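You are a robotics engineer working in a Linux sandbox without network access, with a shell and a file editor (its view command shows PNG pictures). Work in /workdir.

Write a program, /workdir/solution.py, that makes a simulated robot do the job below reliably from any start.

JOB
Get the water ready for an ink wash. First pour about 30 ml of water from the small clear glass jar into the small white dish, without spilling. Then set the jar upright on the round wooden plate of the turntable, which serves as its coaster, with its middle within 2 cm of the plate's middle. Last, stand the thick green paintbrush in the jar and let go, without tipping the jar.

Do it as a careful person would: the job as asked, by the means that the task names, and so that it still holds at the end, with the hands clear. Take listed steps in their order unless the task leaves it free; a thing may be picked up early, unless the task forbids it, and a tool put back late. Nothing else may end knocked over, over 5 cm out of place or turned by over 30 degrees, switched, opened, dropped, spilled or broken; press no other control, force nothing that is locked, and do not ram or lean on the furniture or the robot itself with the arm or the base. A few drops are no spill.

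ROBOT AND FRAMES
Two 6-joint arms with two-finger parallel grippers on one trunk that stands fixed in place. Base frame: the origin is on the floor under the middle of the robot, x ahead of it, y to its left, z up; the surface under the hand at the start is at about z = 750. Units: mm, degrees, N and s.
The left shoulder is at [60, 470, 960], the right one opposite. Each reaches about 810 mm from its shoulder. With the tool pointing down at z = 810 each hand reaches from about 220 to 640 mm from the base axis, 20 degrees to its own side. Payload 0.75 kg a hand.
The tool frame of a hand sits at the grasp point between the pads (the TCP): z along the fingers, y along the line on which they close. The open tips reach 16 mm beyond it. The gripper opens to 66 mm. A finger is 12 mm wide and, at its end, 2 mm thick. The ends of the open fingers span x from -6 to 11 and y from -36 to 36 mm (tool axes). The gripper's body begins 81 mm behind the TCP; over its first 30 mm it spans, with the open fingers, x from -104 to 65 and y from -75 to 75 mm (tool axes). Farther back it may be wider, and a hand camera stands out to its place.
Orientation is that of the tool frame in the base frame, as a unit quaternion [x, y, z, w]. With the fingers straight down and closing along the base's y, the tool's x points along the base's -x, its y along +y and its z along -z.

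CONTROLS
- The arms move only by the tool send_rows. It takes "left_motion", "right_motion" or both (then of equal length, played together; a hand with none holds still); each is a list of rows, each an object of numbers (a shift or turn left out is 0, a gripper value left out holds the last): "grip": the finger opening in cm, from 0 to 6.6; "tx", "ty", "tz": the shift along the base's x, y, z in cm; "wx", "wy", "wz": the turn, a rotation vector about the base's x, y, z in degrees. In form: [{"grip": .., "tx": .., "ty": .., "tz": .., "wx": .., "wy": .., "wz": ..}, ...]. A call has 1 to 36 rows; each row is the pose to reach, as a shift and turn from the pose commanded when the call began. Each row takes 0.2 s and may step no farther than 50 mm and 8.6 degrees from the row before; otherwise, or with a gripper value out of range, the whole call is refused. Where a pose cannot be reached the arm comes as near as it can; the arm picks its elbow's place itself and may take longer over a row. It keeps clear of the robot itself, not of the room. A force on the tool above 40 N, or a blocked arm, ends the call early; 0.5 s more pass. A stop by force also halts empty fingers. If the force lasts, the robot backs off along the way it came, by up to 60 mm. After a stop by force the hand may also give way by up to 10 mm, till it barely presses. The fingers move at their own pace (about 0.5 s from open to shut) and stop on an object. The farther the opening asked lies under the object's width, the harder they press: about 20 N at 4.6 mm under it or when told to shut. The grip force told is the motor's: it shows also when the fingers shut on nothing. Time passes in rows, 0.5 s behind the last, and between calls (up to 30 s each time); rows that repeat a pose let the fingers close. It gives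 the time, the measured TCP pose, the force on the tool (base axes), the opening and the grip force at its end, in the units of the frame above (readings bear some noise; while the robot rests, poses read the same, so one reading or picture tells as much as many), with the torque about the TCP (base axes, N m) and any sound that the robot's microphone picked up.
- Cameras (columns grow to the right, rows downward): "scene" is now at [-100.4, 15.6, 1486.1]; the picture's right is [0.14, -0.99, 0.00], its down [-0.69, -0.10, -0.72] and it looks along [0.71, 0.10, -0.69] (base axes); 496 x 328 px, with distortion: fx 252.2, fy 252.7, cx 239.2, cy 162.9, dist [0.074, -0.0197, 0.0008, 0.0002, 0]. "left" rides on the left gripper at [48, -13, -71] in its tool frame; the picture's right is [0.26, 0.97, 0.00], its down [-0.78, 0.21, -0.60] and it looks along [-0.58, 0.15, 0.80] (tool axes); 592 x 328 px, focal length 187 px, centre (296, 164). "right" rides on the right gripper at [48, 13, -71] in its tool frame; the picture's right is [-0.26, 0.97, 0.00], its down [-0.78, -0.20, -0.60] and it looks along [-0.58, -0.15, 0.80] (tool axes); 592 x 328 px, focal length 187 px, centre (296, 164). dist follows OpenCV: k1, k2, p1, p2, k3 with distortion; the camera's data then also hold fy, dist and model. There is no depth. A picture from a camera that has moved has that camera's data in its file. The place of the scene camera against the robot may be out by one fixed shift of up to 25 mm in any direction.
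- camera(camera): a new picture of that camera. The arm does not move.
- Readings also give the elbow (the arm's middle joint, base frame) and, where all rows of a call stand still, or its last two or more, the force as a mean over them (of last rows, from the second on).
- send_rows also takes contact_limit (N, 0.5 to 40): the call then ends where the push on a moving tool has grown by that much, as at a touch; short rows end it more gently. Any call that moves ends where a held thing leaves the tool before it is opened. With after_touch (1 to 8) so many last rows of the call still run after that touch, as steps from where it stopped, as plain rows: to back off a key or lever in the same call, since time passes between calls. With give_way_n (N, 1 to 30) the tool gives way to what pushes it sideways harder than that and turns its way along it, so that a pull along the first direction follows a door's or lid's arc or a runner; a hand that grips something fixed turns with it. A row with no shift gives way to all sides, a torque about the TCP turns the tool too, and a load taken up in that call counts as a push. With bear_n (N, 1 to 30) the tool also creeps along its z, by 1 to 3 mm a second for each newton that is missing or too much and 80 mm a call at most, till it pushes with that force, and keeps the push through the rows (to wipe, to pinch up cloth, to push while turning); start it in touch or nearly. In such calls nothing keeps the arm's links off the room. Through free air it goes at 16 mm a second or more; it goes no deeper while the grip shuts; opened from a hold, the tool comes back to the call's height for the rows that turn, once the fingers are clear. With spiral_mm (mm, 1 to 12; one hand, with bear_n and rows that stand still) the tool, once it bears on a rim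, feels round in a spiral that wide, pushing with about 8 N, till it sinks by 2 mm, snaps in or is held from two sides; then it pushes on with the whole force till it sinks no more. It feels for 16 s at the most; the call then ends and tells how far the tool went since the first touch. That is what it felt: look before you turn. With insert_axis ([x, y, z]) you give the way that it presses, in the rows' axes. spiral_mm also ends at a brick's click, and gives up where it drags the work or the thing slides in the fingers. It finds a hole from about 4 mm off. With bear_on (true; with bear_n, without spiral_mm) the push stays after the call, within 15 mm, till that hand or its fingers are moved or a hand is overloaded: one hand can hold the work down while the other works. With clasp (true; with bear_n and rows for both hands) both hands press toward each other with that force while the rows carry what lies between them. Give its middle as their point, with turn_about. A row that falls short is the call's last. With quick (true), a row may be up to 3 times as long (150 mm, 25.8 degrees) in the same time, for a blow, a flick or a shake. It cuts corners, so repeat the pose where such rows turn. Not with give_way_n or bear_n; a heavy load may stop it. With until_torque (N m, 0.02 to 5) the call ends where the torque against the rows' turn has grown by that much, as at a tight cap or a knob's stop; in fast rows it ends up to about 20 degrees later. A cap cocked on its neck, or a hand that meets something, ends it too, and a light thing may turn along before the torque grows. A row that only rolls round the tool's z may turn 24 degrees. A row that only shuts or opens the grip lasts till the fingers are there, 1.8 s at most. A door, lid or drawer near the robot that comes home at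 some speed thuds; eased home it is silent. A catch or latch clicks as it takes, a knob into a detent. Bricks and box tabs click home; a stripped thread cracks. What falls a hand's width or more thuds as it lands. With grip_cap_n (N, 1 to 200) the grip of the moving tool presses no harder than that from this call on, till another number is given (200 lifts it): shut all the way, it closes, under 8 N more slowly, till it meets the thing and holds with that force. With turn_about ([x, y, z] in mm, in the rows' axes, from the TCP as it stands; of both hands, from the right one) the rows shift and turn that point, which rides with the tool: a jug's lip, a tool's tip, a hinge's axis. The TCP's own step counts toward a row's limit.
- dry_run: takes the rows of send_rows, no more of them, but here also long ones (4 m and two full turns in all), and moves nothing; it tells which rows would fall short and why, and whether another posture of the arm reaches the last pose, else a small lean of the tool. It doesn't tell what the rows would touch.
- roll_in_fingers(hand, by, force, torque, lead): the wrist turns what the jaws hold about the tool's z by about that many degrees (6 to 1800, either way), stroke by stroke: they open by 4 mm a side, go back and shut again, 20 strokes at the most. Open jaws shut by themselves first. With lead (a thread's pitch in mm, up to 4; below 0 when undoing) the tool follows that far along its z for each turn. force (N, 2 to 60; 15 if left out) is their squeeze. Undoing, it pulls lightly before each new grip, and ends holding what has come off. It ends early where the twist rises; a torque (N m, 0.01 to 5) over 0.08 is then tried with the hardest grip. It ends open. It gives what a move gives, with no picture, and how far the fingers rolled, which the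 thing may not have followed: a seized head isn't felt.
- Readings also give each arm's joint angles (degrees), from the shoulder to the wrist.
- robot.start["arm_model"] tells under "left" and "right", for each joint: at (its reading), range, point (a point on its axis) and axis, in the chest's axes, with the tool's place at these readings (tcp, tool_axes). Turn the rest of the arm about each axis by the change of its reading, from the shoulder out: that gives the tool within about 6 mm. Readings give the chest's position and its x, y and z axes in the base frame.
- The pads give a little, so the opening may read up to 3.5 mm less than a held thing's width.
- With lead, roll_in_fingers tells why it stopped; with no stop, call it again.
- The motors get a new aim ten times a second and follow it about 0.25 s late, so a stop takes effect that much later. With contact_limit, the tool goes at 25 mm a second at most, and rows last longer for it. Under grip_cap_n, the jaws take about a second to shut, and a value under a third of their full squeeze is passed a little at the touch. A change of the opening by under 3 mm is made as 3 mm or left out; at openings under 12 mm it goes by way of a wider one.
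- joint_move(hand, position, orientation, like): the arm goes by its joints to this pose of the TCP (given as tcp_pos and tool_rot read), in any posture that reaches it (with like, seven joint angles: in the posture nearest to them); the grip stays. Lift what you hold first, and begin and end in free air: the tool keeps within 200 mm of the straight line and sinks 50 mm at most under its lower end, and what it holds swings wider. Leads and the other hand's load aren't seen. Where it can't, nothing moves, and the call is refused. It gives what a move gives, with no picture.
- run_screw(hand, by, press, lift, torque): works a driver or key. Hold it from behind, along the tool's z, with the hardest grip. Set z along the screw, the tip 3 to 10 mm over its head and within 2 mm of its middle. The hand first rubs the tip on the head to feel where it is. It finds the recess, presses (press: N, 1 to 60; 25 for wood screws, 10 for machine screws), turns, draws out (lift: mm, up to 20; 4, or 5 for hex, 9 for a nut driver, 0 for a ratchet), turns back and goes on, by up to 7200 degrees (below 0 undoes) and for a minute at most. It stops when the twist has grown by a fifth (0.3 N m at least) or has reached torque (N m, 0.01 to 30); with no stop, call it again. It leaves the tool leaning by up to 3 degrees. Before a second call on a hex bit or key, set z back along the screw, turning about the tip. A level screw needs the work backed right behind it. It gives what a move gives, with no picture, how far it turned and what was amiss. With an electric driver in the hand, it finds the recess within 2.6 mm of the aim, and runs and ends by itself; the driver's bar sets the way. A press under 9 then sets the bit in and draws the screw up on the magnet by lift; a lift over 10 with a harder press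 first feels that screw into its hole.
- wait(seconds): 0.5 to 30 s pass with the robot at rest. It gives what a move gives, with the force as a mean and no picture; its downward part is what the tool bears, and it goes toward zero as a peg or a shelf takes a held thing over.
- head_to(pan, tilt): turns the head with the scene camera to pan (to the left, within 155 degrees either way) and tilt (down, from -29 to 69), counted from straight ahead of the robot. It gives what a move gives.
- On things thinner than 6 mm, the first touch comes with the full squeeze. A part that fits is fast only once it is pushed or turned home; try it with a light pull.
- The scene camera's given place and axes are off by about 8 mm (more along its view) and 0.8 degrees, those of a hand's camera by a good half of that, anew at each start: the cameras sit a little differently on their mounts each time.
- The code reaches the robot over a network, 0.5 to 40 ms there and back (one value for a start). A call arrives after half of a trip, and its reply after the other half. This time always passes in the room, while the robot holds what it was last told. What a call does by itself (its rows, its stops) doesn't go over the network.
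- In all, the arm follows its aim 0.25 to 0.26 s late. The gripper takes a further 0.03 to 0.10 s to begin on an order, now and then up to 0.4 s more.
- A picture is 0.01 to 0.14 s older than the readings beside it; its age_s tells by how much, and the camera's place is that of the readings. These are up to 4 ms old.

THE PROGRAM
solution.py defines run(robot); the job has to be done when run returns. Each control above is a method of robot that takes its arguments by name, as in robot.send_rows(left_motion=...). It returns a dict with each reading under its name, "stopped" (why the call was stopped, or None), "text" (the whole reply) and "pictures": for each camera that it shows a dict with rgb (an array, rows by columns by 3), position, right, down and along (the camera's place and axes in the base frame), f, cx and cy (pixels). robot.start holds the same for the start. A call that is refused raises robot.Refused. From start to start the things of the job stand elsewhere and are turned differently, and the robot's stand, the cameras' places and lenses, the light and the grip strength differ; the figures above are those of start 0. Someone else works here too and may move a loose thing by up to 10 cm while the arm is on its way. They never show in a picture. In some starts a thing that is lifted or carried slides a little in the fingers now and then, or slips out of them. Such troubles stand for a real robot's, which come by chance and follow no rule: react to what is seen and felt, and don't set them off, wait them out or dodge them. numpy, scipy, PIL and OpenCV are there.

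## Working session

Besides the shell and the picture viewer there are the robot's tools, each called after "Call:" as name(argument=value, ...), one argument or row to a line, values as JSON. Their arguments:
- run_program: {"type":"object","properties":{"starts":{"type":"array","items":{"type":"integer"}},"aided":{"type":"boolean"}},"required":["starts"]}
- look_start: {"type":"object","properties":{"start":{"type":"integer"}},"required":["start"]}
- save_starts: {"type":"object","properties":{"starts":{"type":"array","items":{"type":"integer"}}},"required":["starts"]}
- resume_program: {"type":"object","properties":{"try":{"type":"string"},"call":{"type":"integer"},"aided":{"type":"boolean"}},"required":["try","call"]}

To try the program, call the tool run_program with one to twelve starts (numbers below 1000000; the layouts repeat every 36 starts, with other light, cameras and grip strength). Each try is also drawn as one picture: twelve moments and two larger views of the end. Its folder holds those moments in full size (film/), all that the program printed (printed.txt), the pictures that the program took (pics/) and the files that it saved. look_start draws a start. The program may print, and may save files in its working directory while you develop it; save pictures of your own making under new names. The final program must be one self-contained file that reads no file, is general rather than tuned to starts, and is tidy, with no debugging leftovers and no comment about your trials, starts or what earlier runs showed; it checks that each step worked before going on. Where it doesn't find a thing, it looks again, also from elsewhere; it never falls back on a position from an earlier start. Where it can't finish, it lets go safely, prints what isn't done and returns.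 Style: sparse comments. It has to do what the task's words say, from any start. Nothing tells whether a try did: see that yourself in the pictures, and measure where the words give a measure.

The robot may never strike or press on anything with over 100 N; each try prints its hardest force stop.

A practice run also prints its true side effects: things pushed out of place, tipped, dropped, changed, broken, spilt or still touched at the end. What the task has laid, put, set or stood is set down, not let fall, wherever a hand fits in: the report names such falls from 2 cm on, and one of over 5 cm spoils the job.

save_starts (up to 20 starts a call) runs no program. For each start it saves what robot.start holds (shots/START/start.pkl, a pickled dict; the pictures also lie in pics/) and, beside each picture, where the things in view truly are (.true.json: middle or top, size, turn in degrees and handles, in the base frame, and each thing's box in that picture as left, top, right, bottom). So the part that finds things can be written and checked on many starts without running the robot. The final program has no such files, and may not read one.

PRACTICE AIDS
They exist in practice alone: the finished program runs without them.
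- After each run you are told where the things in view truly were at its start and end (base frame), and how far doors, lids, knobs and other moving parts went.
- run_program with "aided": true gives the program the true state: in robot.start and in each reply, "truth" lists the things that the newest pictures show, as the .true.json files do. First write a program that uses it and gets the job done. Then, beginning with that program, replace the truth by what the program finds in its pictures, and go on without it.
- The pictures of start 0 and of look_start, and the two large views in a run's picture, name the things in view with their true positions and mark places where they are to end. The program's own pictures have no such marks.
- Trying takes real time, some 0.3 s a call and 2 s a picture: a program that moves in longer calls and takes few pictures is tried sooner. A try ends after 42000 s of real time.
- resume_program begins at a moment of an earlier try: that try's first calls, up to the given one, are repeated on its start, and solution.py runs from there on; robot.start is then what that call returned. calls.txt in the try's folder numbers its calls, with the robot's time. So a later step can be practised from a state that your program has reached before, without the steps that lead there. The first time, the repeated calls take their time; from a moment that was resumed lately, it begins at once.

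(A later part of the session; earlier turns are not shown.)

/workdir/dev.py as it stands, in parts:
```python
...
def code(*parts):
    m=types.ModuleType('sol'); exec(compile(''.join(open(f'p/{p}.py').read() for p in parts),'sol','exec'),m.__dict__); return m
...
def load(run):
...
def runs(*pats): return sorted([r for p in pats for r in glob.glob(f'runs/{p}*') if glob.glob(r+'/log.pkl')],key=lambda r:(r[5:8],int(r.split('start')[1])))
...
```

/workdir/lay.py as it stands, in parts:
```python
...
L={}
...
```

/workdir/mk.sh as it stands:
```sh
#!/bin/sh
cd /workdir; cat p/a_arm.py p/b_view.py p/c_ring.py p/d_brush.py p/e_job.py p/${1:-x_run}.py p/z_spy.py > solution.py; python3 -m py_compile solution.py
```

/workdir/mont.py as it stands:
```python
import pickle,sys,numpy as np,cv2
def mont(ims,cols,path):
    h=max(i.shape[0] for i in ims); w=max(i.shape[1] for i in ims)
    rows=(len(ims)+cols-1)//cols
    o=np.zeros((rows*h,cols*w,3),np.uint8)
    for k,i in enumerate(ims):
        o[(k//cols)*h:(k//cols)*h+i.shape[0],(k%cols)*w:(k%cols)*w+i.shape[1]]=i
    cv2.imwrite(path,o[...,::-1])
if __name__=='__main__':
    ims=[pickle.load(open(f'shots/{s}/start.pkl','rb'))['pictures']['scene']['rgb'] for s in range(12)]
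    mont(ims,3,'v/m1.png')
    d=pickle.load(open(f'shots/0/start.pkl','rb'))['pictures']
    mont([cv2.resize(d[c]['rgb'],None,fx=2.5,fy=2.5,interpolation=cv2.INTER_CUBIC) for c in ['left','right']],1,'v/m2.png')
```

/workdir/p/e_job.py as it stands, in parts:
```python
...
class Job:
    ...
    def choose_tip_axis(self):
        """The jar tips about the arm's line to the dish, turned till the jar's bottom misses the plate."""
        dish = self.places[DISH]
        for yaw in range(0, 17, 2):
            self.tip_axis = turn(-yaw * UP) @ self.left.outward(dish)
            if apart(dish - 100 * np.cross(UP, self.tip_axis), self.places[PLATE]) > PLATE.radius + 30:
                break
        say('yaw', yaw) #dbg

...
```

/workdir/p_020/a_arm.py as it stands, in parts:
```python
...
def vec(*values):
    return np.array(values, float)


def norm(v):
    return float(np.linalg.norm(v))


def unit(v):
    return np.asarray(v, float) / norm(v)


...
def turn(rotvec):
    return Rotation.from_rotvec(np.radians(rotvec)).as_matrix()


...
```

```bash
cd /workdir && cat p/c_ring.py p/d_brush.py p/z_spy.py; cat says.py lip.py raw.py sh.py; ls; ls tries 2>/dev/null | tail -5
```

```text
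def circles(centres, normals, radius, count):
    """Points round the circles, counterclockwise about their normals."""
    u = np.cross(normals, vec(0.6, 0.8, 0))
    u /= np.linalg.norm(u, axis=-1, keepdims=True)
    angles = np.arange(count)[:, None] * 360 / count
    spokes = cos(angles) * u[..., None, :] + sin(angles) * np.cross(normals, u)[..., None, :]
    return centres[..., None, :] + np.asarray(radius)[..., None, None] * spokes


def outline(view, points):
    """Pixels of closed curves seen from above, their outward normals and which of them show."""
    pixels = view.pixels(points)
    normals = (np.roll(pixels, -1, -2) - np.roll(pixels, 1, -2))[..., ::-1] * vec(-1, 1)
    return pixels, normals / (np.linalg.norm(normals, axis=-1, keepdims=True) + 1e-9), view.shows(points)


def scores(view, cue, points):
    pixels, normals, shown = outline(view, points)
    total = np.sum(np.clip(cue(view, pixels, normals), -0.3, 1) * shown, -1)
    return total / np.maximum(shown.sum(-1), 0.6 * points.shape[-2])


def trace(view, cue, points, reach):
    """Find a curve near these points. Gives its misses for other points, and how many could show."""
    pixels, normals, shown = outline(view, points)
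    steps = np.arange(-reach, reach + 0.1, 0.5)
    offsets, strength = peaks(cue(view, pixels[:, None] + steps[:, None] * normals[:, None], normals[:, None]), steps)
    found, good = pixels + offsets[:, None] * normals, shown & (strength > 0.5)
    return lambda others: np.sum((view.pixels(others) - found) * normals, 1)[good], max(shown.sum(), 0.6 * len(points))


def softened(misses):
    return np.sign(misses) * np.sqrt(np.log1p((misses / 0.7) ** 2))


def dark_line(view, pixels, normals):
    beside = np.minimum(sample(view.grey, pixels + 3 * normals), sample(view.grey, pixels - 3 * normals))
    return (beside - sample(view.grey, pixels)) / 0.12


def white_inside(view, pixels, normals):
    inside, outside, beyond = (sample(view.blue, pixels + step * normals) for step in (-1.5, 1.5, 6))
    white = sample(view.tint, pixels - 3 * normals) > -0.25
    return np.minimum(inside - outside, 2 * (inside - beyond)) * white / 0.35


def light_inside(view, pixels, normals):
    return (sample(view.grey, pixels - 2 * normals) - sample(view.grey, pixels + 2 * normals)) / 0.1


def water_inside(view, pixels, normals):
    """Water is darker in red, or bluer, than what lies round it."""
    total = 0
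    for image in (-view.red, view.tint):
        inner, inside, outside = (sample(image, pixels + step * normals) for step in (-5, -1.25, 1.25))
        total = total + np.maximum(np.minimum(inside - outside, 2 * (inner - outside)), 0)
    return total / 0.11


Sight = namedtuple("Sight", "centre normal seen depth wet")


class Round:
    """A kind of thing that is known by the circle at its top, and by the edge of the water in it."""

    def __init__(self, name, radius, height, cue, water_cue=None, bore=None):
        self.name, self.radius, self.height, self.cue = name, radius, height, cue
        self.water_cue, self.bore = water_cue, bore

    def water(self, centre, normal, depth, count=96, up=None):
        middle = centre - np.multiply.outer(depth, normal)
        points = circles(middle, normal, np.interp(depth, *self.bore), count)
        return points if up is None else points - ((points - middle[..., None, :]) @ up / (normal @ up))[..., None] * normal

    def volume(self, depth):
        depths = np.linspace(depth, self.bore[0][-1], 50)
        return np.pi * np.mean(np.interp(depths, *self.bore) ** 2) * (depths[-1] - depth) / 1000

    def fit(self, view, centre, normal, expected=UP, tilt=3.0, depth=None, pinched=False):
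        """Fit the rim, and with a `depth` the water too. A pinched thing has its wall at the outer pad."""
        cues = [self.cue] if depth is None else [self.cue, self.water_cue]

        def curves(x):
            normal = turn(x[3:6]) @ expected
            return [circles(x[:3], normal, self.radius, 96)] + [self.water(x[:3], normal, d, up=UP if pinched else None) for d in x[6:]]

        def misses(x):
            return [miss(points) for (miss, _), points in zip(traces, curves(x))]

        def priors(x):
            inward = view.tool[:, 1] * view.arm.side
            off_pad = ((curves(x)[0] - view.tcp) @ inward).min() + view.arm.width() / 2 + 0.4 if pinched else 0
            return np.r_[x[3:6] / tilt, (x[:3] - centre) / 30, 1.5 * off_pad]

        x = np.r_[centre, swing(expected, normal), [] if depth is None else depth]
        for reach in (5, 3, 2) if depth is None else (3, 2):
            traces = [trace(view, cue, points, reach) for cue, points in zip(cues, curves(x))]
            x = least_squares(lambda x: np.r_[softened(np.concatenate(misses(x))), priors(x)], x, max_nfev=15).x
        seen = [np.sum(np.abs(miss) < 1) / count for miss, (_, count) in zip(misses(x), traces)]
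        return Sight(x[:3], turn(x[3:6]) @ expected, seen[0], *((x[6], seen[1]) if len(cues) > 1 else (None, 0)))

    def follow(self, view, centre, normal, shifts, pivot=np.zeros(3), turns=np.zeros((1, 3)), **options):
        """The best sight near this one, among these shifts and these turns about the pivot."""
        guesses = []
        for R in turn(turns):
            centres = pivot + R @ (centre - pivot) + shifts
            merit = scores(view, self.cue, circles(centres, R @ normal, self.radius, int(self.radius)))
            guesses.append((merit.max(), centres[merit.argmax()], R @ normal))
        guesses.sort(key=lambda guess: -guess[0])
        return max((self.fit(view, c, n, normal, **options) for _, c, n in guesses[:3]), key=lambda s: s.seen)

    def gauge(self, view, sight, depths=None, pinched=False):
        """The sight with the water's depth below the rim."""
        depths = np.arange(self.bore[0][0], self.bore[0][-1], 0.5) if depths is None else depths
        merit = scores(view, self.water_cue, self.water(sight.centre, sight.normal, depths, 64, UP if pinched else None))
        return self.fit(view, sight.centre, sight.normal, sight.normal, depth=depths[merit.argmax()], pinched=pinched)

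    def find(self, view, near=None, within=400, floor=TABLE):
        """The likeliest sights of the thing standing upright on `floor`."""
        top = floor + self.height
        near = vec(480, 50, top) if near is None else vec(*near[:2], top)
        grid = np.arange(-within, within, 1 + max(view.eye[2] - top, 60) / 130 * (self.radius / 30) ** 0.5)
        places = near + np.stack(np.meshgrid(grid, grid, [0]), -1).reshape(-1, 3)
        u, v = view.pixels(places).T
        reach = min(420 + self.radius, (view.eye[2] - top) / sin(25))
        places = places[(u > 0) & (u < 592) & (v > -10) & (v < 260) & (places[:, 0] < 790)
                        & (np.linalg.norm(places - view.eye, axis=1) < reach)]
        if not len(places):
            return []
        layers = [view.eye + (places - view.eye) * scale for scale in (0.88, 0.92, 0.96, 1, 1.04, 1.08, 1.13)]
        merit = np.concatenate([scores(view, self.cue, circles(layer, UP, self.radius, 32)) for layer in layers])
        centres, sights = np.concatenate(layers), []
        for _ in range(4):
            best = centres[merit.argmax()]
            merit[np.linalg.norm(view.pixels(centres) - view.pixels(best), axis=1) < 4] = -1
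            sights.append(self.fit(view, best, UP))
        return [s for s in sights if s.normal[2] > cos(9) and abs(s.centre[2] - top) < 40]


JAR = Round("jar", 30, 87, dark_line, water_inside, ([14, 72], [33.7, 33.7]))
DISH = Round("dish", 44.5, 27, white_inside, water_inside, ([6, 15, 18.5, 21.3], [38.6, 33.6, 30, 24]))
PLATE = Round("plate", 108, 44, light_inside)


# The brush, measured from the tip of its bristles.
FERRULE_END = 53
Brush = namedtuple("Brush", "tip along")


def is_green(view, points):
    red, green, blue = np.moveaxis(view.rgb + 8, 2, 0)
    return sample(np.minimum(green / red - 1.12, green / blue - 1.05) * view.free, view.pixels(points)) > 0


def green_bars(view, origin, u, v):
    """The slim green patches, laid on a plane through `origin`: their middle, direction and spread along it."""
    plane = origin + u[:, None] + v
    count, labels = cv2.connectedComponents(np.uint8(is_green(view, plane)))
    for label in range(1, count):
        spot = plane[labels == label]
        if len(spot) > 150:
            middle = spot.mean(0)
            along, across = np.linalg.svd(spot - middle, full_matrices=False)[2][:2]
            if np.std(spot @ across) < 7:
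                yield middle, along, (spot - middle) @ along


def stands_out(view, line, across):
    """How much a slim thing along these points differs from the ground on both sides."""
    strip = line + vec(-11, 11, -3, -1.5, 0, 1.5, 3)[:, None, None] * across
    beside, on = np.split(sample(view.blue, view.pixels(strip)), [2])
    contrast = np.maximum(on.max(0) - beside.max(0), beside.min(0) - on.min(0))
    return np.mean(np.clip(contrast, 0, 0.4) * view.shows(strip).all(0))


def lying_brush(view, near, within):
    """The brush that lies on the level plane through `near`, or None. Its ferrule goes on where the green ends."""
    steps, beyond = np.arange(-within, within, 1.0)[:, None], np.arange(4, 46.0)[:, None]
    for middle, along, spread in green_bars(view, near, steps * vec(1, 0, 0), steps * vec(0, 1, 0)):
        ends = [middle + end * along for end in np.percentile(spread, (0.3, 99.7))]
        if 105 < norm(ends[1] - ends[0]) < 165 and view.shows(ends + np.outer((-4, 4), along)).all():
            first, last = (stands_out(view, end + way * beyond * along, np.cross(UP, along)) for end, way in zip(ends, (-1, 1)))
            if abs(first - last) > 0.12:
                end, along = (ends[0], along) if first > last else (ends[1], -along)
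                return Brush(end - FERRULE_END * along, along)
    return None


def brush_near(view, expected, sideways):
    """The brush near where it is expected, taken to be off only lengthwise and `sideways`, or None."""
    found = []
    for middle, along, spread in green_bars(view, expected.tip + 105 * expected.along, np.arange(-70, 71.0)[:, None] * sideways,
                                            np.arange(-110, 111.0)[:, None] * expected.along):
        way = np.sign(along @ expected.along)
        first, last = np.percentile(way * spread, (0.5, 99.5))
        if last - first > 30 and way * along @ expected.along > cos(35):
            found.append(Brush(middle + (first - FERRULE_END) * way * along, way * along))
    return min(found, key=lambda brush: brush.tip @ expected.along, default=None)


def brush_stands(view, rim):
    """Whether a green handle rises out of the jar's mouth, leaning on its rim."""
    spokes = circles(np.zeros(3), UP, 1, 90)
    return any(is_green(view, rim + 22 * spokes + np.arange(10, 80, 4)[:, None, None] * (cos(lean) * UP + sin(lean) * spokes))
               .mean(0).max() > 0.7 for lean in range(10, 40, 3))

import pickle as _pickle, traceback as _tb
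np.set_printoptions(precision=1,suppress=True,linewidth=200)
class Spy:
    def __init__(s,r):
        s._r=r; s.start=dict(r.start); s.Refused=r.Refused; s.log=[('start',{},r.start)]; s.truth={}; s._t(r.start); s.tag=''; s.n=0
        if 'arm_model' not in s.start:
            s.start['arm_model']=MODEL0['arm_model']; s.start['chest position']=MODEL0['chest position']
    def _t(s,o):
        t=o.get('truth')
        if t:
            if isinstance(t,dict): t=t.get('things',t)
            for x in t:
                if x['name']=='ink brush' and x['size'][0]<12: continue
                s.truth[x['name']]=x
    def __getattr__(s,n):
        f=getattr(s._r,n)
        def g(**k):
            o=f(**k); s.n+=1; s.log.append((n,dict(k,tag=s.where(),bias=s.bias(k.get('camera'))),o)); s._t(o)
            if o.get('stopped'): print('   STOP',s.n,o['stopped'])
            ex=[x for x in o['text'].split('\n') if not x.startswith(('left','right','chest','head','time','stops so','stopped'))]
            if ex and n!='camera': print('   TXT',s.n,ex)
            return o
        return g
    def where(s):
        import sys
        f=sys._getframe(2); o=[]
        while f and f.f_code.co_name!='run':
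            if f.f_code.co_name not in('picture','__init__','g','follow','move','<genexpr>','settle'): o.append(f.f_code.co_name)
            f=f.f_back
        return '<'.join(o[:2])
    def bias(s,c):
        a=_ARMS.get(c); return a and (a.offsets.copy(),a.lift.copy())
    def note(s,k,v): s.log.append(('note',{'tag':k},v))
_ARMS={}
_ai=Arm.__init__
def _init(a,*x): _ai(a,*x); _ARMS[a.name]=a; globals()['SPY']=a.robot
Arm.__init__=_init
def say(*a):
    import sys
    t=' '.join(f'{x:.2f}' if isinstance(x,float) else str(x) for x in a)
    SPY.log.append(('note',{'tag':'say'},f'[{sum(n!="note" for n,_,_ in SPY.log)-1}] '+t))
_run=run
def run(robot):
    s=Spy(robot)
    try: _run(s)
    except Exception: _tb.print_exc(file=__import__('sys').stdout)
    finally: _pickle.dump(s.log,open('log.pkl','wb'))
from dev import *
import re
pat=sys.argv[1]
for run in runs(*sys.argv[2:]):
    print('==',run)
    for k,o in notes(run):
        if k=='say' and re.search(pat,o): print(o.replace('array','').replace('np.float64','').replace('  ',' ').replace('  ',' '))
from sh import *
import re
S=code('a_arm')
for run in runs(*sys.argv[1:]):
    L=pickle.load(open(run+'/log.pkl','rb')); T={}; var=''
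    for k,a,o in L:
        if k=='note':
            if 'VAR' in o: var=o.split('VAR')[1][:30]
            if '] ready' in o:
                j=T['water jar']; d=np.array(T['mixing dish']['centre'],float); out=S.unit(S.flat(d-[60,470,0])); l=np.cross(S.UP,out); t=j['tilt']
                lip=np.array(j['centre'])+(44*S.sin(t)+30*S.cos(t))*l+S.UP*(44*S.cos(t)-30*S.sin(t)); e=lip-d-14*S.UP
                print(run[5:],var,'tilt',t,'along %.0f side %.0f h %.0f'%(e@l,e@out,e[2]),'foot',j['foot_top_z'][0],'az %.0f'%np.degrees(np.arctan2(out[1],out[0])))
            continue
        t=o.get('truth') or []; t=t.get('things',t) if isinstance(t,dict) else t
        T.update({x['name']:x for x in t})
from sh import *
it=[]
for run in runs(*sys.argv[1:]):
    var=next((o.split('VAR')[1] for k,o in notes(run) if 'VAR' in o),'')
    r=[r for r in recs(run) if r.tag.startswith('search<gauge')][-1]
    f=r.rgb.astype(np.float32); f=np.clip(f+1.2*(f-cv2.GaussianBlur(f,(0,0),6)),0,255)
    it.append((var,f,run[5:8]+':'+run.split('start')[1]+var[:40]))
it.sort(key=lambda x:x[0])
sheet([x[1:] for x in it],4,1.75,(180,0,430,175))
from dev import *
# sh.py run cols scale callnumbers...
def calls(run):
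    L=pickle.load(open(f'{run}/log.pkl','rb')); m={}; n=-1
    for i,(k,_,_) in enumerate(L):
        if k!='note': n+=1
        m[i]=n
    return m
def recs(run):
    m=calls(run); R=load(run)
    for r in R: r.n=m[r.i]; r.name=f"{run.split('/')[-1]}:{r.n}:{r.tag[:14]}"
    return R
if __name__=='__main__':
    run=runs(sys.argv[1])[0]; want=list(map(int,sys.argv[4:]))
    sheet([(r.rgb,r.name) for r in recs(run) if r.n in want],int(sys.argv[2]),float(sys.argv[3]))
__pycache__
crop.py
dev.py
ex1.py
ex2.py
ex3.py
ex4.py
ex5.py
ex6.py
lay.py
lib.py
lip.py
mk.sh
mkp.py
model0.py
mont.py
p
p_017
p_020
pics
raw.py
runs
says.py
see.py
sh.py
shots
show.py
solution.py
start0
summ.py
t1.py
t10.py
t11.py
t12.py
t13.py
t14.py
t15.py
t16.py
t17.py
t18.py
t19.py
t2.py
t20.py
t21.py
t22.py
t23.py
t24.py
t25.py
t26.py
t27.py
t28.py
t29.py
t3.py
t30.py
t31.py
t32.py
t33.py
t34.py
t35.py
t36.py
t37.py
t38.py
t39.py
t4.py
t40.py
t41.py
t42.py
t43.py
t44.py
t5.py
t6.py
t7.py
t8.py
t9.py
v
var.py
vis.py
wet.py
```

```bash
cd /workdir && cat lay.py | head -30; cat dev.py | head -60
```

```text
import json,glob
L={}
for d in glob.glob('shots/*'):
    T={}
    for f in glob.glob(d+'/pics/*.true.json'):
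        for x in json.load(open(f))['things']: T[x['name']]=x
    L[int(d[6:])%36]={k:[int(a) for a in (v.get('centre') or v.get('top'))[:2]] for k,v in T.items()}
if __name__=='__main__':
    for k in sorted(L): print(k,L[k].get('water jar'),L[k].get('mixing dish'),L[k].get('turntable plate'),end=' | ')
import pickle,glob,sys,types,importlib,numpy as np,cv2
from mont import mont
np.set_printoptions(precision=1,suppress=True,linewidth=220)
def code(*parts):
    m=types.ModuleType('sol'); exec(compile(''.join(open(f'p/{p}.py').read() for p in parts),'sol','exec'),m.__dict__); return m
class Rec: pass
def load(run):
    L=pickle.load(open(f'{run}/log.pkl','rb')); st={}; T={}; out=[]
    start=L[0][2]
    for i,(n,k,o) in enumerate(L):
        if n=='note': continue
        st={**st,**o}
        t=o.get('truth')
        if t:
            if isinstance(t,dict): t=t.get('things',t)
            T={**T,**{x['name']:x for x in t if not(x['name']=='ink brush' and x['size'][0]<12)}}
        if n=='camera':
            r=Rec(); r.i=i; r.tag=k['tag']; r.cam=k['camera']; r.pic=o['pictures'][r.cam]; r.rgb=r.pic['rgb']; r.st=st; r.T=T; r.run=run; r.bias=k.get('bias'); r.start=start; r.name=f"{run.split('/')[-1]}:{i}:{r.tag}"; out.append(r)
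    return out
def notes(run): return [(k['tag'],o) for n,k,o in pickle.load(open(f'{run}/log.pkl','rb')) if n=='note']
def runs(*pats): return sorted([r for p in pats for r in glob.glob(f'runs/{p}*') if glob.glob(r+'/log.pkl')],key=lambda r:(r[5:8],int(r.split('start')[1])))
def sheet(items,cols,sc=1,box=None,path='v/a.png'):
    ims=[]
    for im,label in items:
        if box: im=im[box[1]:box[3],box[0]:box[2]]
        im=cv2.resize(np.ascontiguousarray(im).astype(np.uint8),None,fx=sc,fy=sc,interpolation=cv2.INTER_CUBIC if sc>1 else cv2.INTER_AREA)
        cv2.putText(im,label,(3,12),0,.4,(0,255,255),1); ims.append(im)
    mont(ims,cols,path)
def arm_of(S,r):
    rob=types.SimpleNamespace(start=r.start if 'arm_model' in r.start else pickle.load(open('shots/0/start.pkl','rb')))
    return S.Arm(rob,r.cam,dict(r.st))
_M={}
def view(S,r):
    key=(r.run,r.cam)
    if key not in _M:
        import os
        f=f'{r.run}/mount_{r.cam}.npy'
        if not os.path.exists(f):
            rs=[x for x in load(r.run) if x.cam==r.cam and x.st[r.cam+'_gripper_width']>27][:7]
            np.save(f,np.median([S.View(arm_of(S,x),x.rgb).arm.mounts[0] for x in rs],0))
        _M[key]=np.load(f)
    a=arm_of(S,r); a.mounts=[_M[key]]*7
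    if r.bias is not None and r.bias[0].shape==(6,): a.offsets,a.lift=r.bias
    return S.View(a,r.rgb)
```

```bash
cd /workdir && cat > t45.py <<'E'
from lay import L
from dev import *
S=code('a_arm')
for k in sorted(L):
    d,p=L[k].get('mixing dish'),L[k].get('turntable plate')
    if not d or not p: print(k,'?'); continue
    d,p=S.vec(*d,0),S.vec(*p,0); out=S.unit(d-[60,470,0])
    print(k,d[:2],p[:2],[int(S.norm(d-100*np.cross(S.UP,S.turn(-y*S.UP)@out)-p)) for y in (0,8,16,20)])
E
python3 t45.py
```

```text
0 [560. 257.] [470. -50.] [220, 224, 230, 234]
1 [558. 302.] [ 470. -100.] [312, 315, 321, 324]
2 [510. 286.] [ 470. -100.] [293, 299, 308, 313]
3 [511. 272.] [420. -50.] [235, 240, 246, 250]
4 [578. 336.] [ 470. -100.] [349, 350, 354, 357]
5 [528. 305.] [ 520. -100.] [311, 318, 327, 332]
6 [366. 220.] [ 470. -100.] [294, 308, 322, 329]
7 [576. 248.] [ 520. -100.] [256, 262, 270, 275]
8 [495. 264.] [ 470. -100.] [274, 282, 291, 297]
9 [536. 228.] [470. -50.] [189, 196, 204, 209]
10 [506. 271.] [ 470. -150.] [329, 336, 345, 350]
11 [398. 314.] [ 470. -100.] [342, 353, 365, 371]
12 [372. 345.] [ 420. -100.] [362, 371, 382, 387]
13 [401. 268.] [ 470. -100.] [306, 318, 331, 337]
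14 [359. 347.] [420. -50.] [320, 330, 341, 347]
15 [547. 302.] [ 470. -150.] [360, 364, 370, 374]
16 [423. 292.] [ 470. -100.] [315, 325, 337, 343]
17 [487. 263.] [470. -50.] [224, 233, 243, 249]
18 [534. 320.] [520. -50.] [275, 281, 289, 294]
19 [545. 396.] [520. -50.] [347, 350, 355, 359]
20 [525. 208.] [ 470. -150.] [270, 278, 288, 293]
21 [551. 234.] [ 470. -100.] [246, 252, 259, 264]
22 [455. 290.] [ 470. -150.] [353, 362, 372, 378]
23 [550. 289.] [ 520. -100.] [295, 301, 309, 314]
24 [477. 230.] [ 470. -100.] [247, 256, 268, 274]
25 [471. 328.] [ 470. -100.] [334, 341, 350, 355]
26 [371. 346.] [470. -50.] [332, 343, 355, 361]
27 [494.  99.] [ 420. -100.] [123, 132, 144, 150]
28 [583. 265.] [ 520. -100.] [273, 278, 285, 290]
29 [542. 245.] [520. -50.] [205, 213, 223, 229]
30 [460. 202.] [ 470. -100.] [228, 240, 252, 259]
31 [379. 284.] [420. -50.] [263, 275, 288, 294]
32 [574. 304.] [ 470. -150.] [366, 369, 374, 377]
33 [431. 242.] [ 420. -150.] [309, 319, 330, 336]
34 [509. 245.] [ 420. -150.] [308, 314, 322, 326]
35 [388. 323.] [ 470. -100.] [353, 364, 376, 382]
```

```bash
cd /workdir && sed -i 's/> PLATE.radius + 30:/> PLATE.radius + 45:/' p/e_job.py && grep -n "PLATE.radius + 45" p/e_job.py && ./mk.sh x_pour
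```

```text
295:            if apart(dish - 100 * np.cross(UP, self.tip_axis), self.places[PLATE]) > PLATE.radius + 45:
```

Call:
run_program(
  starts=[27,63,99,135,171,207],
  aided=true,
)

```text
start 27: the program ran to its end; ended at 86 s after 55 calls; force stops 0; side effects: none; picture: runs/025_start27/film.png
truly, at the start (base frame, mm): water jar middle [338.0, 121.0, 794.0], turned 48.0 degrees; mixing dish middle [494.0, 99.0, 765.0], turned 2.0 degrees; turntable top [420.0, -100.0, 795.0], turned -90.0 degrees; ink brush middle [420.0, -250.0, 756.0], turned -90.0 degrees; turntable plate middle [420.0, -100.0, 788.0], turned to -0.0 degrees (shut 0.0, open 360.0)
truly, at the end (base frame, mm): water jar middle [308.0, 33.0, 794.0], turned 42.0 degrees; mixing dish middle [494.0, 99.0, 765.0], turned 2.0 degrees; turntable top [420.0, -100.0, 795.0], turned -89.0 degrees; ink brush middle [420.0, -250.0, 756.0], turned -90.0 degrees; turntable plate middle [420.0, -100.0, 788.0], turned to 0.6 degrees (shut 0.0, open 360.0)
truly, parts that move: turntable plate turns from 0 (shut) to 360 (open) degrees: -0 at the start, -0 to 0.6 on the way, 0.6 at the end

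start 63: the program ran to its end; ended at 84 s after 54 calls; force stops 0; side effects: none; picture: runs/025_start63/film.png
truly, at the start (base frame, mm): water jar middle [338.0, 121.0, 794.0], turned 48.0 degrees; mixing dish middle [494.0, 99.0, 765.0], turned 2.0 degrees; turntable top [420.0, -100.0, 795.0], turned -90.0 degrees; ink brush middle [420.0, -250.0, 756.0], turned -90.0 degrees; turntable plate middle [420.0, -100.0, 788.0], turned to -0.0 degrees (shut 0.0, open 360.0)
truly, at the end (base frame, mm): water jar middle [298.0, 42.0, 794.0], turned 39.0 degrees; mixing dish middle [494.0, 99.0, 765.0], turned 2.0 degrees; turntable top [420.0, -100.0, 795.0], turned -90.0 degrees; ink brush middle [420.0, -250.0, 756.0], turned -90.0 degrees; turntable plate middle [420.0, -100.0, 788.0], turned to -0.0 degrees (shut 0.0, open 360.0)
truly, parts that move: turntable plate turns from 0 (shut) to 360 (open) degrees: -0 at the start, -0 to -0 on the way, -0 at the end

start 99: the program ran to its end; ended at 84 s after 54 calls; force stops 0; side effects: none; picture: runs/025_start99/film.png
truly, at the start (base frame, mm): water jar middle [338.0, 121.0, 794.0], turned 48.0 degrees; mixing dish middle [494.0, 99.0, 765.0], turned 2.0 degrees; turntable top [420.0, -100.0, 795.0], turned -90.0 degrees; ink brush middle [420.0, -250.0, 756.0], turned -90.0 degrees; turntable plate middle [420.0, -100.0, 788.0], turned to -0.0 degrees (shut 0.0, open 360.0)
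truly, at the end (base frame, mm): water jar middle [315.0, 38.0, 794.0], turned 41.0 degrees; mixing dish middle [494.0, 99.0, 765.0], turned 2.0 degrees; turntable top [420.0, -100.0, 795.0], turned -90.0 degrees; ink brush middle [420.0, -250.0, 756.0], turned -90.0 degrees; turntable plate middle [420.0, -100.0, 788.0], turned to -0.0 degrees (shut 0.0, open 360.0)
truly, parts that move: turntable plate turns from 0 (shut) to 360 (open) degrees: -0 at the start, -0 to -0 on the way, -0 at the end

start 135: the program ran to its end; ended at 87 s after 60 calls; force stops 0; side effects: none; picture: runs/025_start135/film.png
truly, at the start (base frame, mm): water jar middle [338.0, 121.0, 794.0], turned 48.0 degrees; mixing dish middle [494.0, 99.0, 765.0], turned 2.0 degrees; turntable top [420.0, -100.0, 795.0], turned -90.0 degrees; ink brush middle [420.0, -250.0, 756.0], turned -90.0 degrees; turntable plate middle [420.0, -100.0, 788.0], turned to -0.0 degrees (shut 0.0, open 360.0)
truly, at the end (base frame, mm): water jar middle [309.0, 24.0, 794.0], turned 31.0 degrees; mixing dish middle [494.0, 99.0, 765.0], turned 2.0 degrees; turntable top [420.0, -100.0, 795.0], turned -90.0 degrees; ink brush middle [420.0, -250.0, 756.0], turned -90.0 degrees; turntable plate middle [420.0, -100.0, 788.0], turned to -0.0 degrees (shut 0.0, open 360.0)
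truly, parts that move: turntable plate turns from 0 (shut) to 360 (open) degrees: -0 at the start, -0 to -0 on the way, -0 at the end

start 171: the program ran to its end; ended at 87 s after 59 calls; force stops 0; side effects: none; picture: runs/025_start171/film.png
truly, at the start (base frame, mm): water jar middle [338.0, 121.0, 794.0], turned 48.0 degrees; mixing dish middle [494.0, 99.0, 765.0], turned 2.0 degrees; turntable top [420.0, -100.0, 795.0], turned -90.0 degrees; ink brush middle [420.0, -250.0, 756.0], turned -90.0 degrees; turntable plate middle [420.0, -100.0, 788.0], turned to -0.0 degrees (shut 0.0, open 360.0); ruler middle [710.0, -255.0, 751.0], turned 2.0 degrees; dip pen middle [715.0, -127.0, 754.0], turned 95.0 degrees
truly, at the end (base frame, mm): water jar middle [309.0, 37.0, 794.0], turned 46.0 degrees; mixing dish middle [494.0, 99.0, 765.0], turned 2.0 degrees; turntable top [420.0, -100.0, 795.0], turned -90.0 degrees; ink brush middle [420.0, -250.0, 756.0], turned -90.0 degrees; turntable plate middle [420.0, -100.0, 788.0], turned to -0.0 degrees (shut 0.0, open 360.0)
truly, parts that move: turntable plate turns from 0 (shut) to 360 (open) degrees: -0 at the start, -0 to -0 on the way, -0 at the end

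start 207: the program ran to its end; ended at 125 s after 83 calls; force stops 0; side effects: spilled 6 ml or g; something was spilt; picture: runs/025_start207/film.png
truly, at the start (base frame, mm): water jar middle [338.0, 121.0, 794.0], turned 48.0 degrees; mixing dish middle [494.0, 99.0, 765.0], turned 2.0 degrees; turntable top [420.0, -100.0, 795.0], turned -90.0 degrees; ink brush middle [420.0, -250.0, 756.0], turned -90.0 degrees; turntable plate middle [420.0, -100.0, 788.0], turned to -0.0 degrees (shut 0.0, open 360.0)
truly, at the end (base frame, mm): water jar middle [300.0, 34.0, 794.0], turned 67.0 degrees; mixing dish middle [494.0, 99.0, 765.0], turned 2.0 degrees; turntable top [420.0, -100.0, 795.0], turned -90.0 degrees; ink brush middle [420.0, -250.0, 756.0], turned -90.0 degrees; turntable plate middle [420.0, -100.0, 788.0], turned to 0.0 degrees (shut 0.0, open 360.0)
truly, parts that move: turntable plate turns from 0 (shut) to 360 (open) degrees: -0 at the start, -0 to -0 on the way, 0 at the end
   STOP 27 stopped in row 4 (left hand): the held thing left the tool; the commanded pose is now the measured one
recover 27 ['dip', 'carry', 'go']
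```

```bash
cd /workdir && python3 says.py 'yaw|GAUGE|ready|RECOVER' 025 && python3 lip.py 025 && rm -f v/a.png && python3 raw.py 025; python3 says.py '.' 025_start207 | sed -n 1,70p | cut -c1-230
```

```text
== runs/025_start27
[25] yaw 16
[34] ready 46.40 47 brim 52.52 peak 62.56 depth 36.90 amount 30
[53] GAUGE 1.00 11.80 29.48
== runs/025_start63
[25] yaw 16
[33] ready 47.39 48 brim 53.38 peak 63.21 depth 38.07 amount 30
[52] GAUGE 1.00 11.82 29.42
== runs/025_start99
[25] yaw 16
[34] ready 46.12 48 brim 52.11 peak 62.25 depth 36.37 amount 30
[52] GAUGE 1.00 11.53 30.56
== runs/025_start135
[28] yaw 16
[40] ready 48.07 47 brim 53.83 peak 63.56 depth 38.71 amount 30
[58] GAUGE 0.96 12.43 27.04
== runs/025_start171
[29] yaw 16
[39] ready 46.24 46 brim 52.28 peak 62.38 depth 36.59 amount 30
[57] GAUGE 0.99 13.20 24.11
== runs/025_start207
[25] yaw 16
[27] RECOVER [' File "solution.py", line 631, in go', ' raise Lost'] ['attempt', 'pour', 'dip', 'carry', 'go']
[54] yaw 16
[62] ready 47.01 49 brim 52.97 peak 62.90 depth 37.51 amount 30
[81] GAUGE 1.00 12.27 27.65
025_start27  tilt 47 along -14 side -17 h 53 foot 764.0 az -41
025_start63  tilt 48 along -16 side -13 h 62 foot 775.0 az -41
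025_start99  tilt 48 along -15 side -16 h 60 foot 772.0 az -41
025_start135  tilt 47 along -14 side -17 h 36 foot 751.0 az -41
025_start171  tilt 46 along -13 side -15 h 53 foot 761.0 az -41
025_start207  tilt 49 along -15 side -17 h 41 foot 748.0 az -41
== runs/025_start207
[3] see dish left (([481. , 108.9, 780.6]), ([-0.8, -1.2]), (0.97))
[3] see jar left (([332.4, 126.6, 830.1]), ([3.2, 0.2]), (0.76))
[3] see dish left (([481. , 108.9, 780.6]), ([-0.8, -1.2]), (0.97))
[3] see plate left (([406.3, -95.4, 780.6]), ([0.9, 0. ]), (0.89))
[5] see plate left (([418.8, -96.2, 790.1]), ([ 2., -1.]), (0.94))
[7] see dish left (([489.8, 99.6, 785.9]), ([-1.4, -0.3]), (1.0))
[9] see dish left (([492.4, 94.3, 779.9]), ([-1.4, -0.2]), (1.0))
[11] see dish left (([477.1, 100.3, 788.4]), ([-0.5, -1.4]), (1.0))
[11] see jar left (([332.4, 120.9, 835.1]), ([0.7, 1.3]), (0.96))
[13] see dish left (([484.5, 98.1, 779.4]), ([ 0.4, -0.1]), (0.95))
[13] see jar left (([338.1, 119.1, 829.8]), ([0.5, 0.4]), (0.9))
[15] see dish left None
[15] see jar left (([339.2, 118.3, 839.7]), ([1.8, 1. ]), (0.78))
[15] water 35.44 0.70 [0.7 0.5 0. ]
[17] see dish left None
[17] see jar left (([341.8, 114. , 835.4]), ([0.7, 0.1]), (0.72))
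[17] water 37.37 0.75 [-0. -0.2 -0. ]
[19] see dish left None
[19] see jar left (([341.9, 115.1, 837.2]), ([ 1.4, -1.4]), (0.69))
[19] water 38.23 0.79 [-1. 0.7 -0. ]
[21] in 0.76 [2. 0.7 1. ] [ 0.4 -2.2 0. ] -0.85 [ 0. 0.2 -0.6 2.3 -1. -1.7]
[23] held 0.57 [ -5. 26.1 -10.1] axis [-21.9 -16.1 -50.4] tilt 2.01 w 4.50 wet 0.61 41.10 true [[335.0, 118.0, 795.0], 1]
[25] held 0.61 [ -4.7 25.8 -10.4] axis [-22.1 -16.4 -50.2] tilt 2.02 w 4.50 wet 0.62 40.59 true [[335.0, 118.0, 808.0], 1]
[25] yaw 16
[27] RECOVER [' File "solution.py", line 631, in go', ' raise Lost'] ['attempt', 'pour', 'dip', 'carry', 'go']
[32] see plate left (([ 412.8, -110. , 793.8]), ([-0.8, -1. ]), (0.91))
[34] see plate left (([ 412.1, -108.2, 795.5]), ([-0.9, -0.4]), (0.96))
[36] see dish left (([486.5, 93. , 784. ]), ([-1.1, 0.3]), (1.0))
[38] see dish left (([491. , 90. , 776.3]), ([-1.3, -0.1]), (1.0))
[40] see dish left (([475.1, 85.3, 796.6]), ([-0.1, -0.3]), (1.0))
[40] see jar left (([298.8, 57.6, 838.4]), ([ 1.8, -2. ]), (0.69))
[42] see dish left (([481.8, 83.1, 784.8]), ([ 0.2, -0.1]), (0.95))
[42] see jar left (([306.5, 55.8, 834.4]), ([4.2, 3. ]), (0.8))
[44] see dish left (([492.3, 85.7, 787.7]), ([-1.4, -0.8]), (0.98))
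[44] see jar left (([316.1, 51.7, 835.9]), ([3.7, 1.3]), (0.72))
[44] water 34.52 0.67 [-1.1 0.2 0. ]
[46] see dish left (([497.3, 81.6, 786.5]), ([-0.2, -1.5]), (0.92))
[46] see jar left (([318.6, 50.8, 834. ]), ([ 5.2, -0.1]), (0.67))
[46] water 37.51 0.74 [-4.6 -0.2 -0. ]
[48] see dish left None
[48] see jar left (([317.7, 51. , 834.6]), ([3.2, 2. ]), (0.65))
[48] water 38.87 0.72 [-3.3 -3.1 -0.1]
[50] in 0.85 [1. 0.7 0.8] [-0.5 -3.1 0. ] -1.63 [ 0. 0.5 -1. 2.4 -1.7 -1.9]
[52] held 0.63 [-3.5 25.2 -8.7] axis [-22.9 -16.1 -50. ] tilt 1.54 w 5.20 wet 0.58 38.67 true [[309.0, 57.0, 794.0], 1]
[54] held 0.63 [-4.1 25.8 -8.1] axis [-21.9 -16. -50.5] tilt 1.65 w 5.20 wet 0.63 41.60 true [[306.0, 60.0, 805.0], 0]
[54] yaw 16
[57] held 0.63 [-4.4 26.1 -7.6] axis [-21.7 -15.6 -50.7] tilt 0.60 w 5.20 wet 0.49 42.10 true [[394.0, 47.0, 850.0], 2]
[57] dish 0.61 [ 4.4 -9.8 10.1]
[57] tilt 0.60 2 jar-dish error [ 4.9 6.4 -10. ]
[59] held 0.71 [-2.7 25.7 -7.7] axis [-21.2 -14.7 -51.2] tilt 29.10 w 5.20 wet 0.58 41.13 true [[447.0, 62.0, 859.0], 30]
[59] dish 0.54 [ 9.2 4. -0.9]
[59] tilt 29.10 30 jar-dish error [-1.9 5. -7.1]
[61] held 0.69 [-2.7 26. -8.1] axis [-19.9 -15.5 -51.5] tilt 42.31 w 4.90 wet 0.32 35.09 true [[440.0, 58.0, 847.0], 44]
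[61] dish 0.66 [ 0.5 1.8 -3.2]
[61] tilt 42.31 44 jar-dish error [-0.4 3.7 -5.1]
[62] ready 47.01 49 brim 52.97 peak 62.90 depth 37.51 amount 30
[64] held 0.68 [-2.5 25.9 -8.5] axis [-19.1 -15.6 -51.7] tilt 35.68 w 4.50 wet 0.46 50.40 true [[447.0, 67.0, 849.0], 37]
[75] down [-2.9 -2.7 -6.6] 8.78
[75] put [[300.0, 33.0, 794.0], 1]
[79] see dish left (([498.8, 88.3, 782.1]), ([-1.3, -0.8]), (1.0))
[81] see dish left (([496.2, 86.2, 773.2]), ([-2. , -0.7]), (0.99))
[81] GAUGE 1.00 12.27 27.65
```

View /workdir/v/a.png

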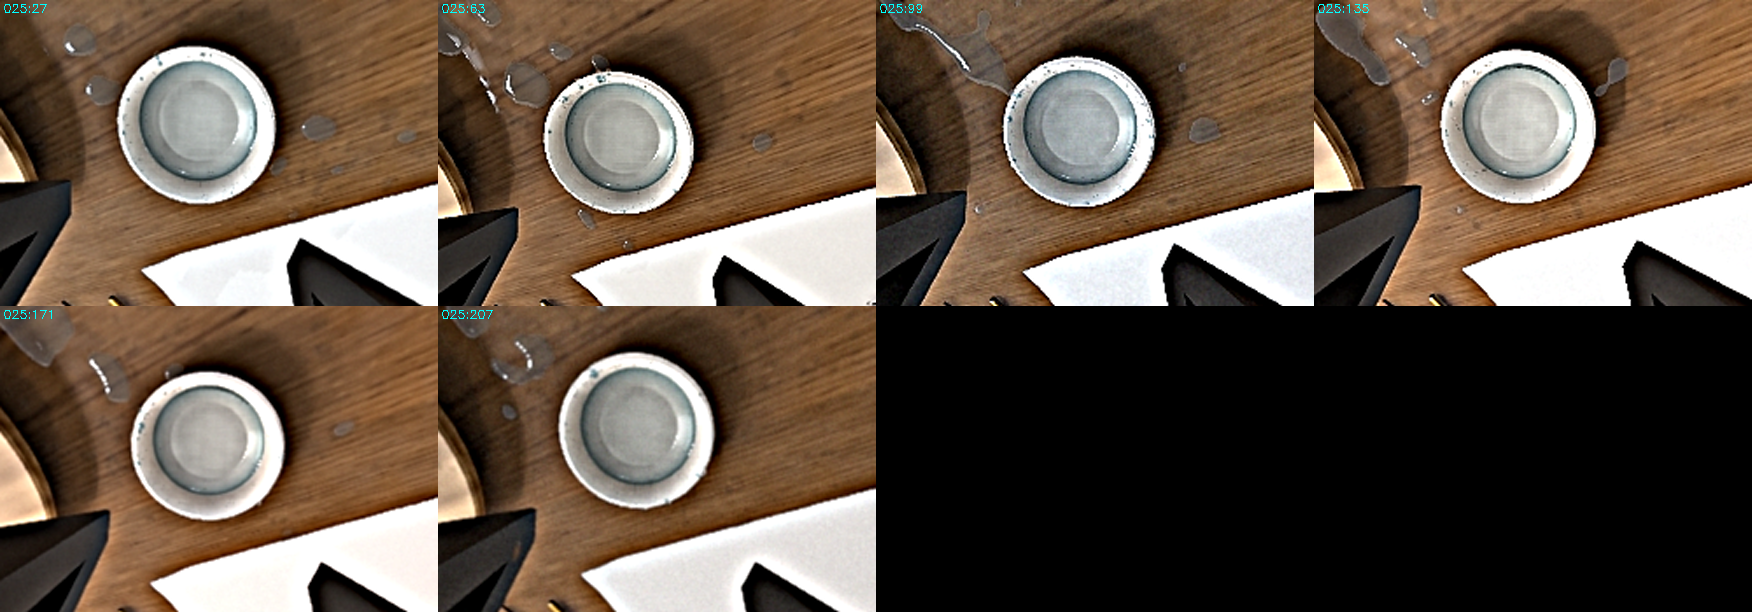

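```bash
cd /workdir && cat t38.py; cat > t46.py <<'E'
from dev import *
for run in runs(*sys.argv[1:]):
    L=pickle.load(open(run+'/log.pkl','rb')); prev=None; flag=False
    for k,a,o in L:
        if k=='note':
            if '] ready' in o: flag=True
            continue
        if flag and k=='send_rows':
            flag=False
            n=len(a['left_motion'])
            print(run[5:],'rows',n,'dt %.2f'%(o['time']-prev['time']),'nominal %.2f'%(n*.2+.5),'q0',np.array(prev['left_joint angles']),'q1',np.array(o['left_joint angles']))
        if 'left_joint angles' in o: prev=o
E
python3 t46.py 021 025
```

```text
from sh import *
for run in runs(*sys.argv[1:]):
    L=pickle.load(open(run+'/log.pkl','rb')); n=-1; P=None; ready=0
    for k,a,o in L:
        if k=='note':
            if 'ready' in o: ready=1
            continue
        n+=1
        if k=='send_rows':
            if ready:
                m=a['left_motion']; ready=0
                print(run[5:],n,len(m),'dt %.1f'%(o['time']-P['time']),'F',P['left_contact_force'],'q',np.array(P['left_joint angles']),(o['stopped'] or '')[:20]); break
            P=o
021_start53 rows 16 dt 3.80 nominal 3.70 q0 [  9.5  34.2   0.  109.1  86.7  64.4 -60.3] q1 [ 12.1  23.3   0.  109.8  75.6  56.  -50.5]
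021_start56 rows 16 dt 3.70 nominal 3.70 q0 [ 15.5  41.2   0.   94.1  84.3  63.9 -50.6] q1 [ 18.   31.9   0.   93.3  70.5  56.3 -39.3]
021_start57 rows 16 dt 3.70 nominal 3.70 q0 [ 14.   41.3   0.   93.7  84.7  61.5 -53. ] q1 [ 16.6  32.6   0.   92.4  69.   53.  -41.5]
021_start58 rows 16 dt 3.80 nominal 3.70 q0 [  5.9  29.8   0.  119.2  88.9  64.2 -68. ] q1 [  9.   16.9   0.  119.5  77.5  54.3 -55.8]
021_start59 rows 16 dt 3.70 nominal 3.70 q0 [  7.1  41.    0.   95.1  81.2  66.  -51. ] q1 [  9.3  31.5   0.   94.5  67.4  58.4 -40.5]
021_start60 rows 16 dt 3.70 nominal 3.70 q0 [ 15.7  33.6   0.  105.7  79.1  62.4 -59.4] q1 [ 18.9  23.4   0.  105.1  65.1  53.8 -47.1]
021_start61 rows 16 dt 3.70 nominal 3.70 q0 [  3.3  30.1   0.  114.9  79.8  65.1 -65.1] q1 [  6.3  18.6   0.  115.   68.6  56.4 -53.4]
021_start62 rows 17 dt 3.90 nominal 3.90 q0 [ -1.7  23.2   0.  136.8  84.3  68.7 -78.8] q1 [  2.7   5.3   0.  137.2  73.9  57.2 -63.5]
021_start63 rows 18 dt 4.20 nominal 4.10 q0 [ 28.   62.5   0.   47.6  60.5  95.  -33.2] q1 [ 29.4  53.9   0.   51.   51.9  91.4 -33.4]
021_start63 rows 17 dt 3.10 nominal 3.90 q0 [ 27.3  64.8   0.   44.8  62.1  97.3 -33.1] q1 [ 26.7  67.4   0.   42.6  64.   98.8 -31.3]
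021_start63 rows 17 dt 3.10 nominal 3.90 q0 [ 26.9  65.5   0.   44.   63.2  98.3 -32.8] q1 [ 26.7  67.7   0.   41.6  64.1 100.4 -31.1]
021_start63 rows 18 dt 3.20 nominal 4.10 q0 [ 26.5  66.5   0.   42.6  64.1 100.2 -31.9] q1 [ 26.5  65.8   0.   44.9  63.9  99.8 -33.4]
021_start99 rows 16 dt 3.00 nominal 3.70 q0 [ 27.9  60.7   0.   50.2  59.1  93.6 -36.2] q1 [ 27.   66.9   0.   42.8  63.1  98.4 -31.5]
021_start99 rows 17 dt 3.20 nominal 3.90 q0 [ 27.   64.5   0.   44.6  61.1  98.2 -34.1] q1 [ 26.8  66.3   0.   43.6  62.4  99.6 -32.7]
021_start99 rows 18 dt 3.20 nominal 4.10 q0 [ 26.5  66.    0.   44.1  64.   99.8 -33.9] q1 [ 26.5  66.3   0.   43.2  63.7 100.3 -32.9]
021_start99 rows 19 dt 4.40 nominal 4.30 q0 [ 26.3  67.1   0.   42.6  65.  101.  -33.2] q1 [ 28.4  54.    0.   51.6  52.7  93.5 -37.5]
025_start27 rows 16 dt 4.20 nominal 3.70 q0 [ 27.7  54.5   0.   61.5  65.1  83.7 -34.1] q1 [ 29.4  49.    0.   60.8  55.5  80.9 -30.2]
025_start63 rows 16 dt 3.70 nominal 3.70 q0 [ 27.9  51.4   0.   65.1  65.9  80.1 -34.4] q1 [ 29.6  45.7   0.   66.4  56.1  75.7 -32.4]
025_start99 rows 15 dt 3.60 nominal 3.50 q0 [ 27.8  52.1   0.   63.4  64.   81.9 -34.7] q1 [ 29.4  47.    0.   63.3  54.5  78.7 -31.1]
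025_start135 rows 16 dt 3.70 nominal 3.70 q0 [ 27.7  51.2   0.   68.5  64.   76.2 -40.3] q1 [ 29.9  42.    0.   70.3  53.3  71.6 -36.2]
025_start171 rows 15 dt 3.50 nominal 3.50 q0 [ 28.   55.    0.   60.5  64.2  83.5 -33.7] q1 [ 29.5  48.2   0.   62.1  55.4  79.8 -31.7]
025_start207 rows 16 dt 3.70 nominal 3.70 q0 [ 27.8  57.9   0.   55.5  62.   87.1 -32.2] q1 [ 29.6  50.2   0.   56.9  52.2  84.2 -27.9]
```

```bash
cd /workdir && ./mk.sh && cp -r p p_025 && wc -l solution.py
```

```text
1188 solution.py
```

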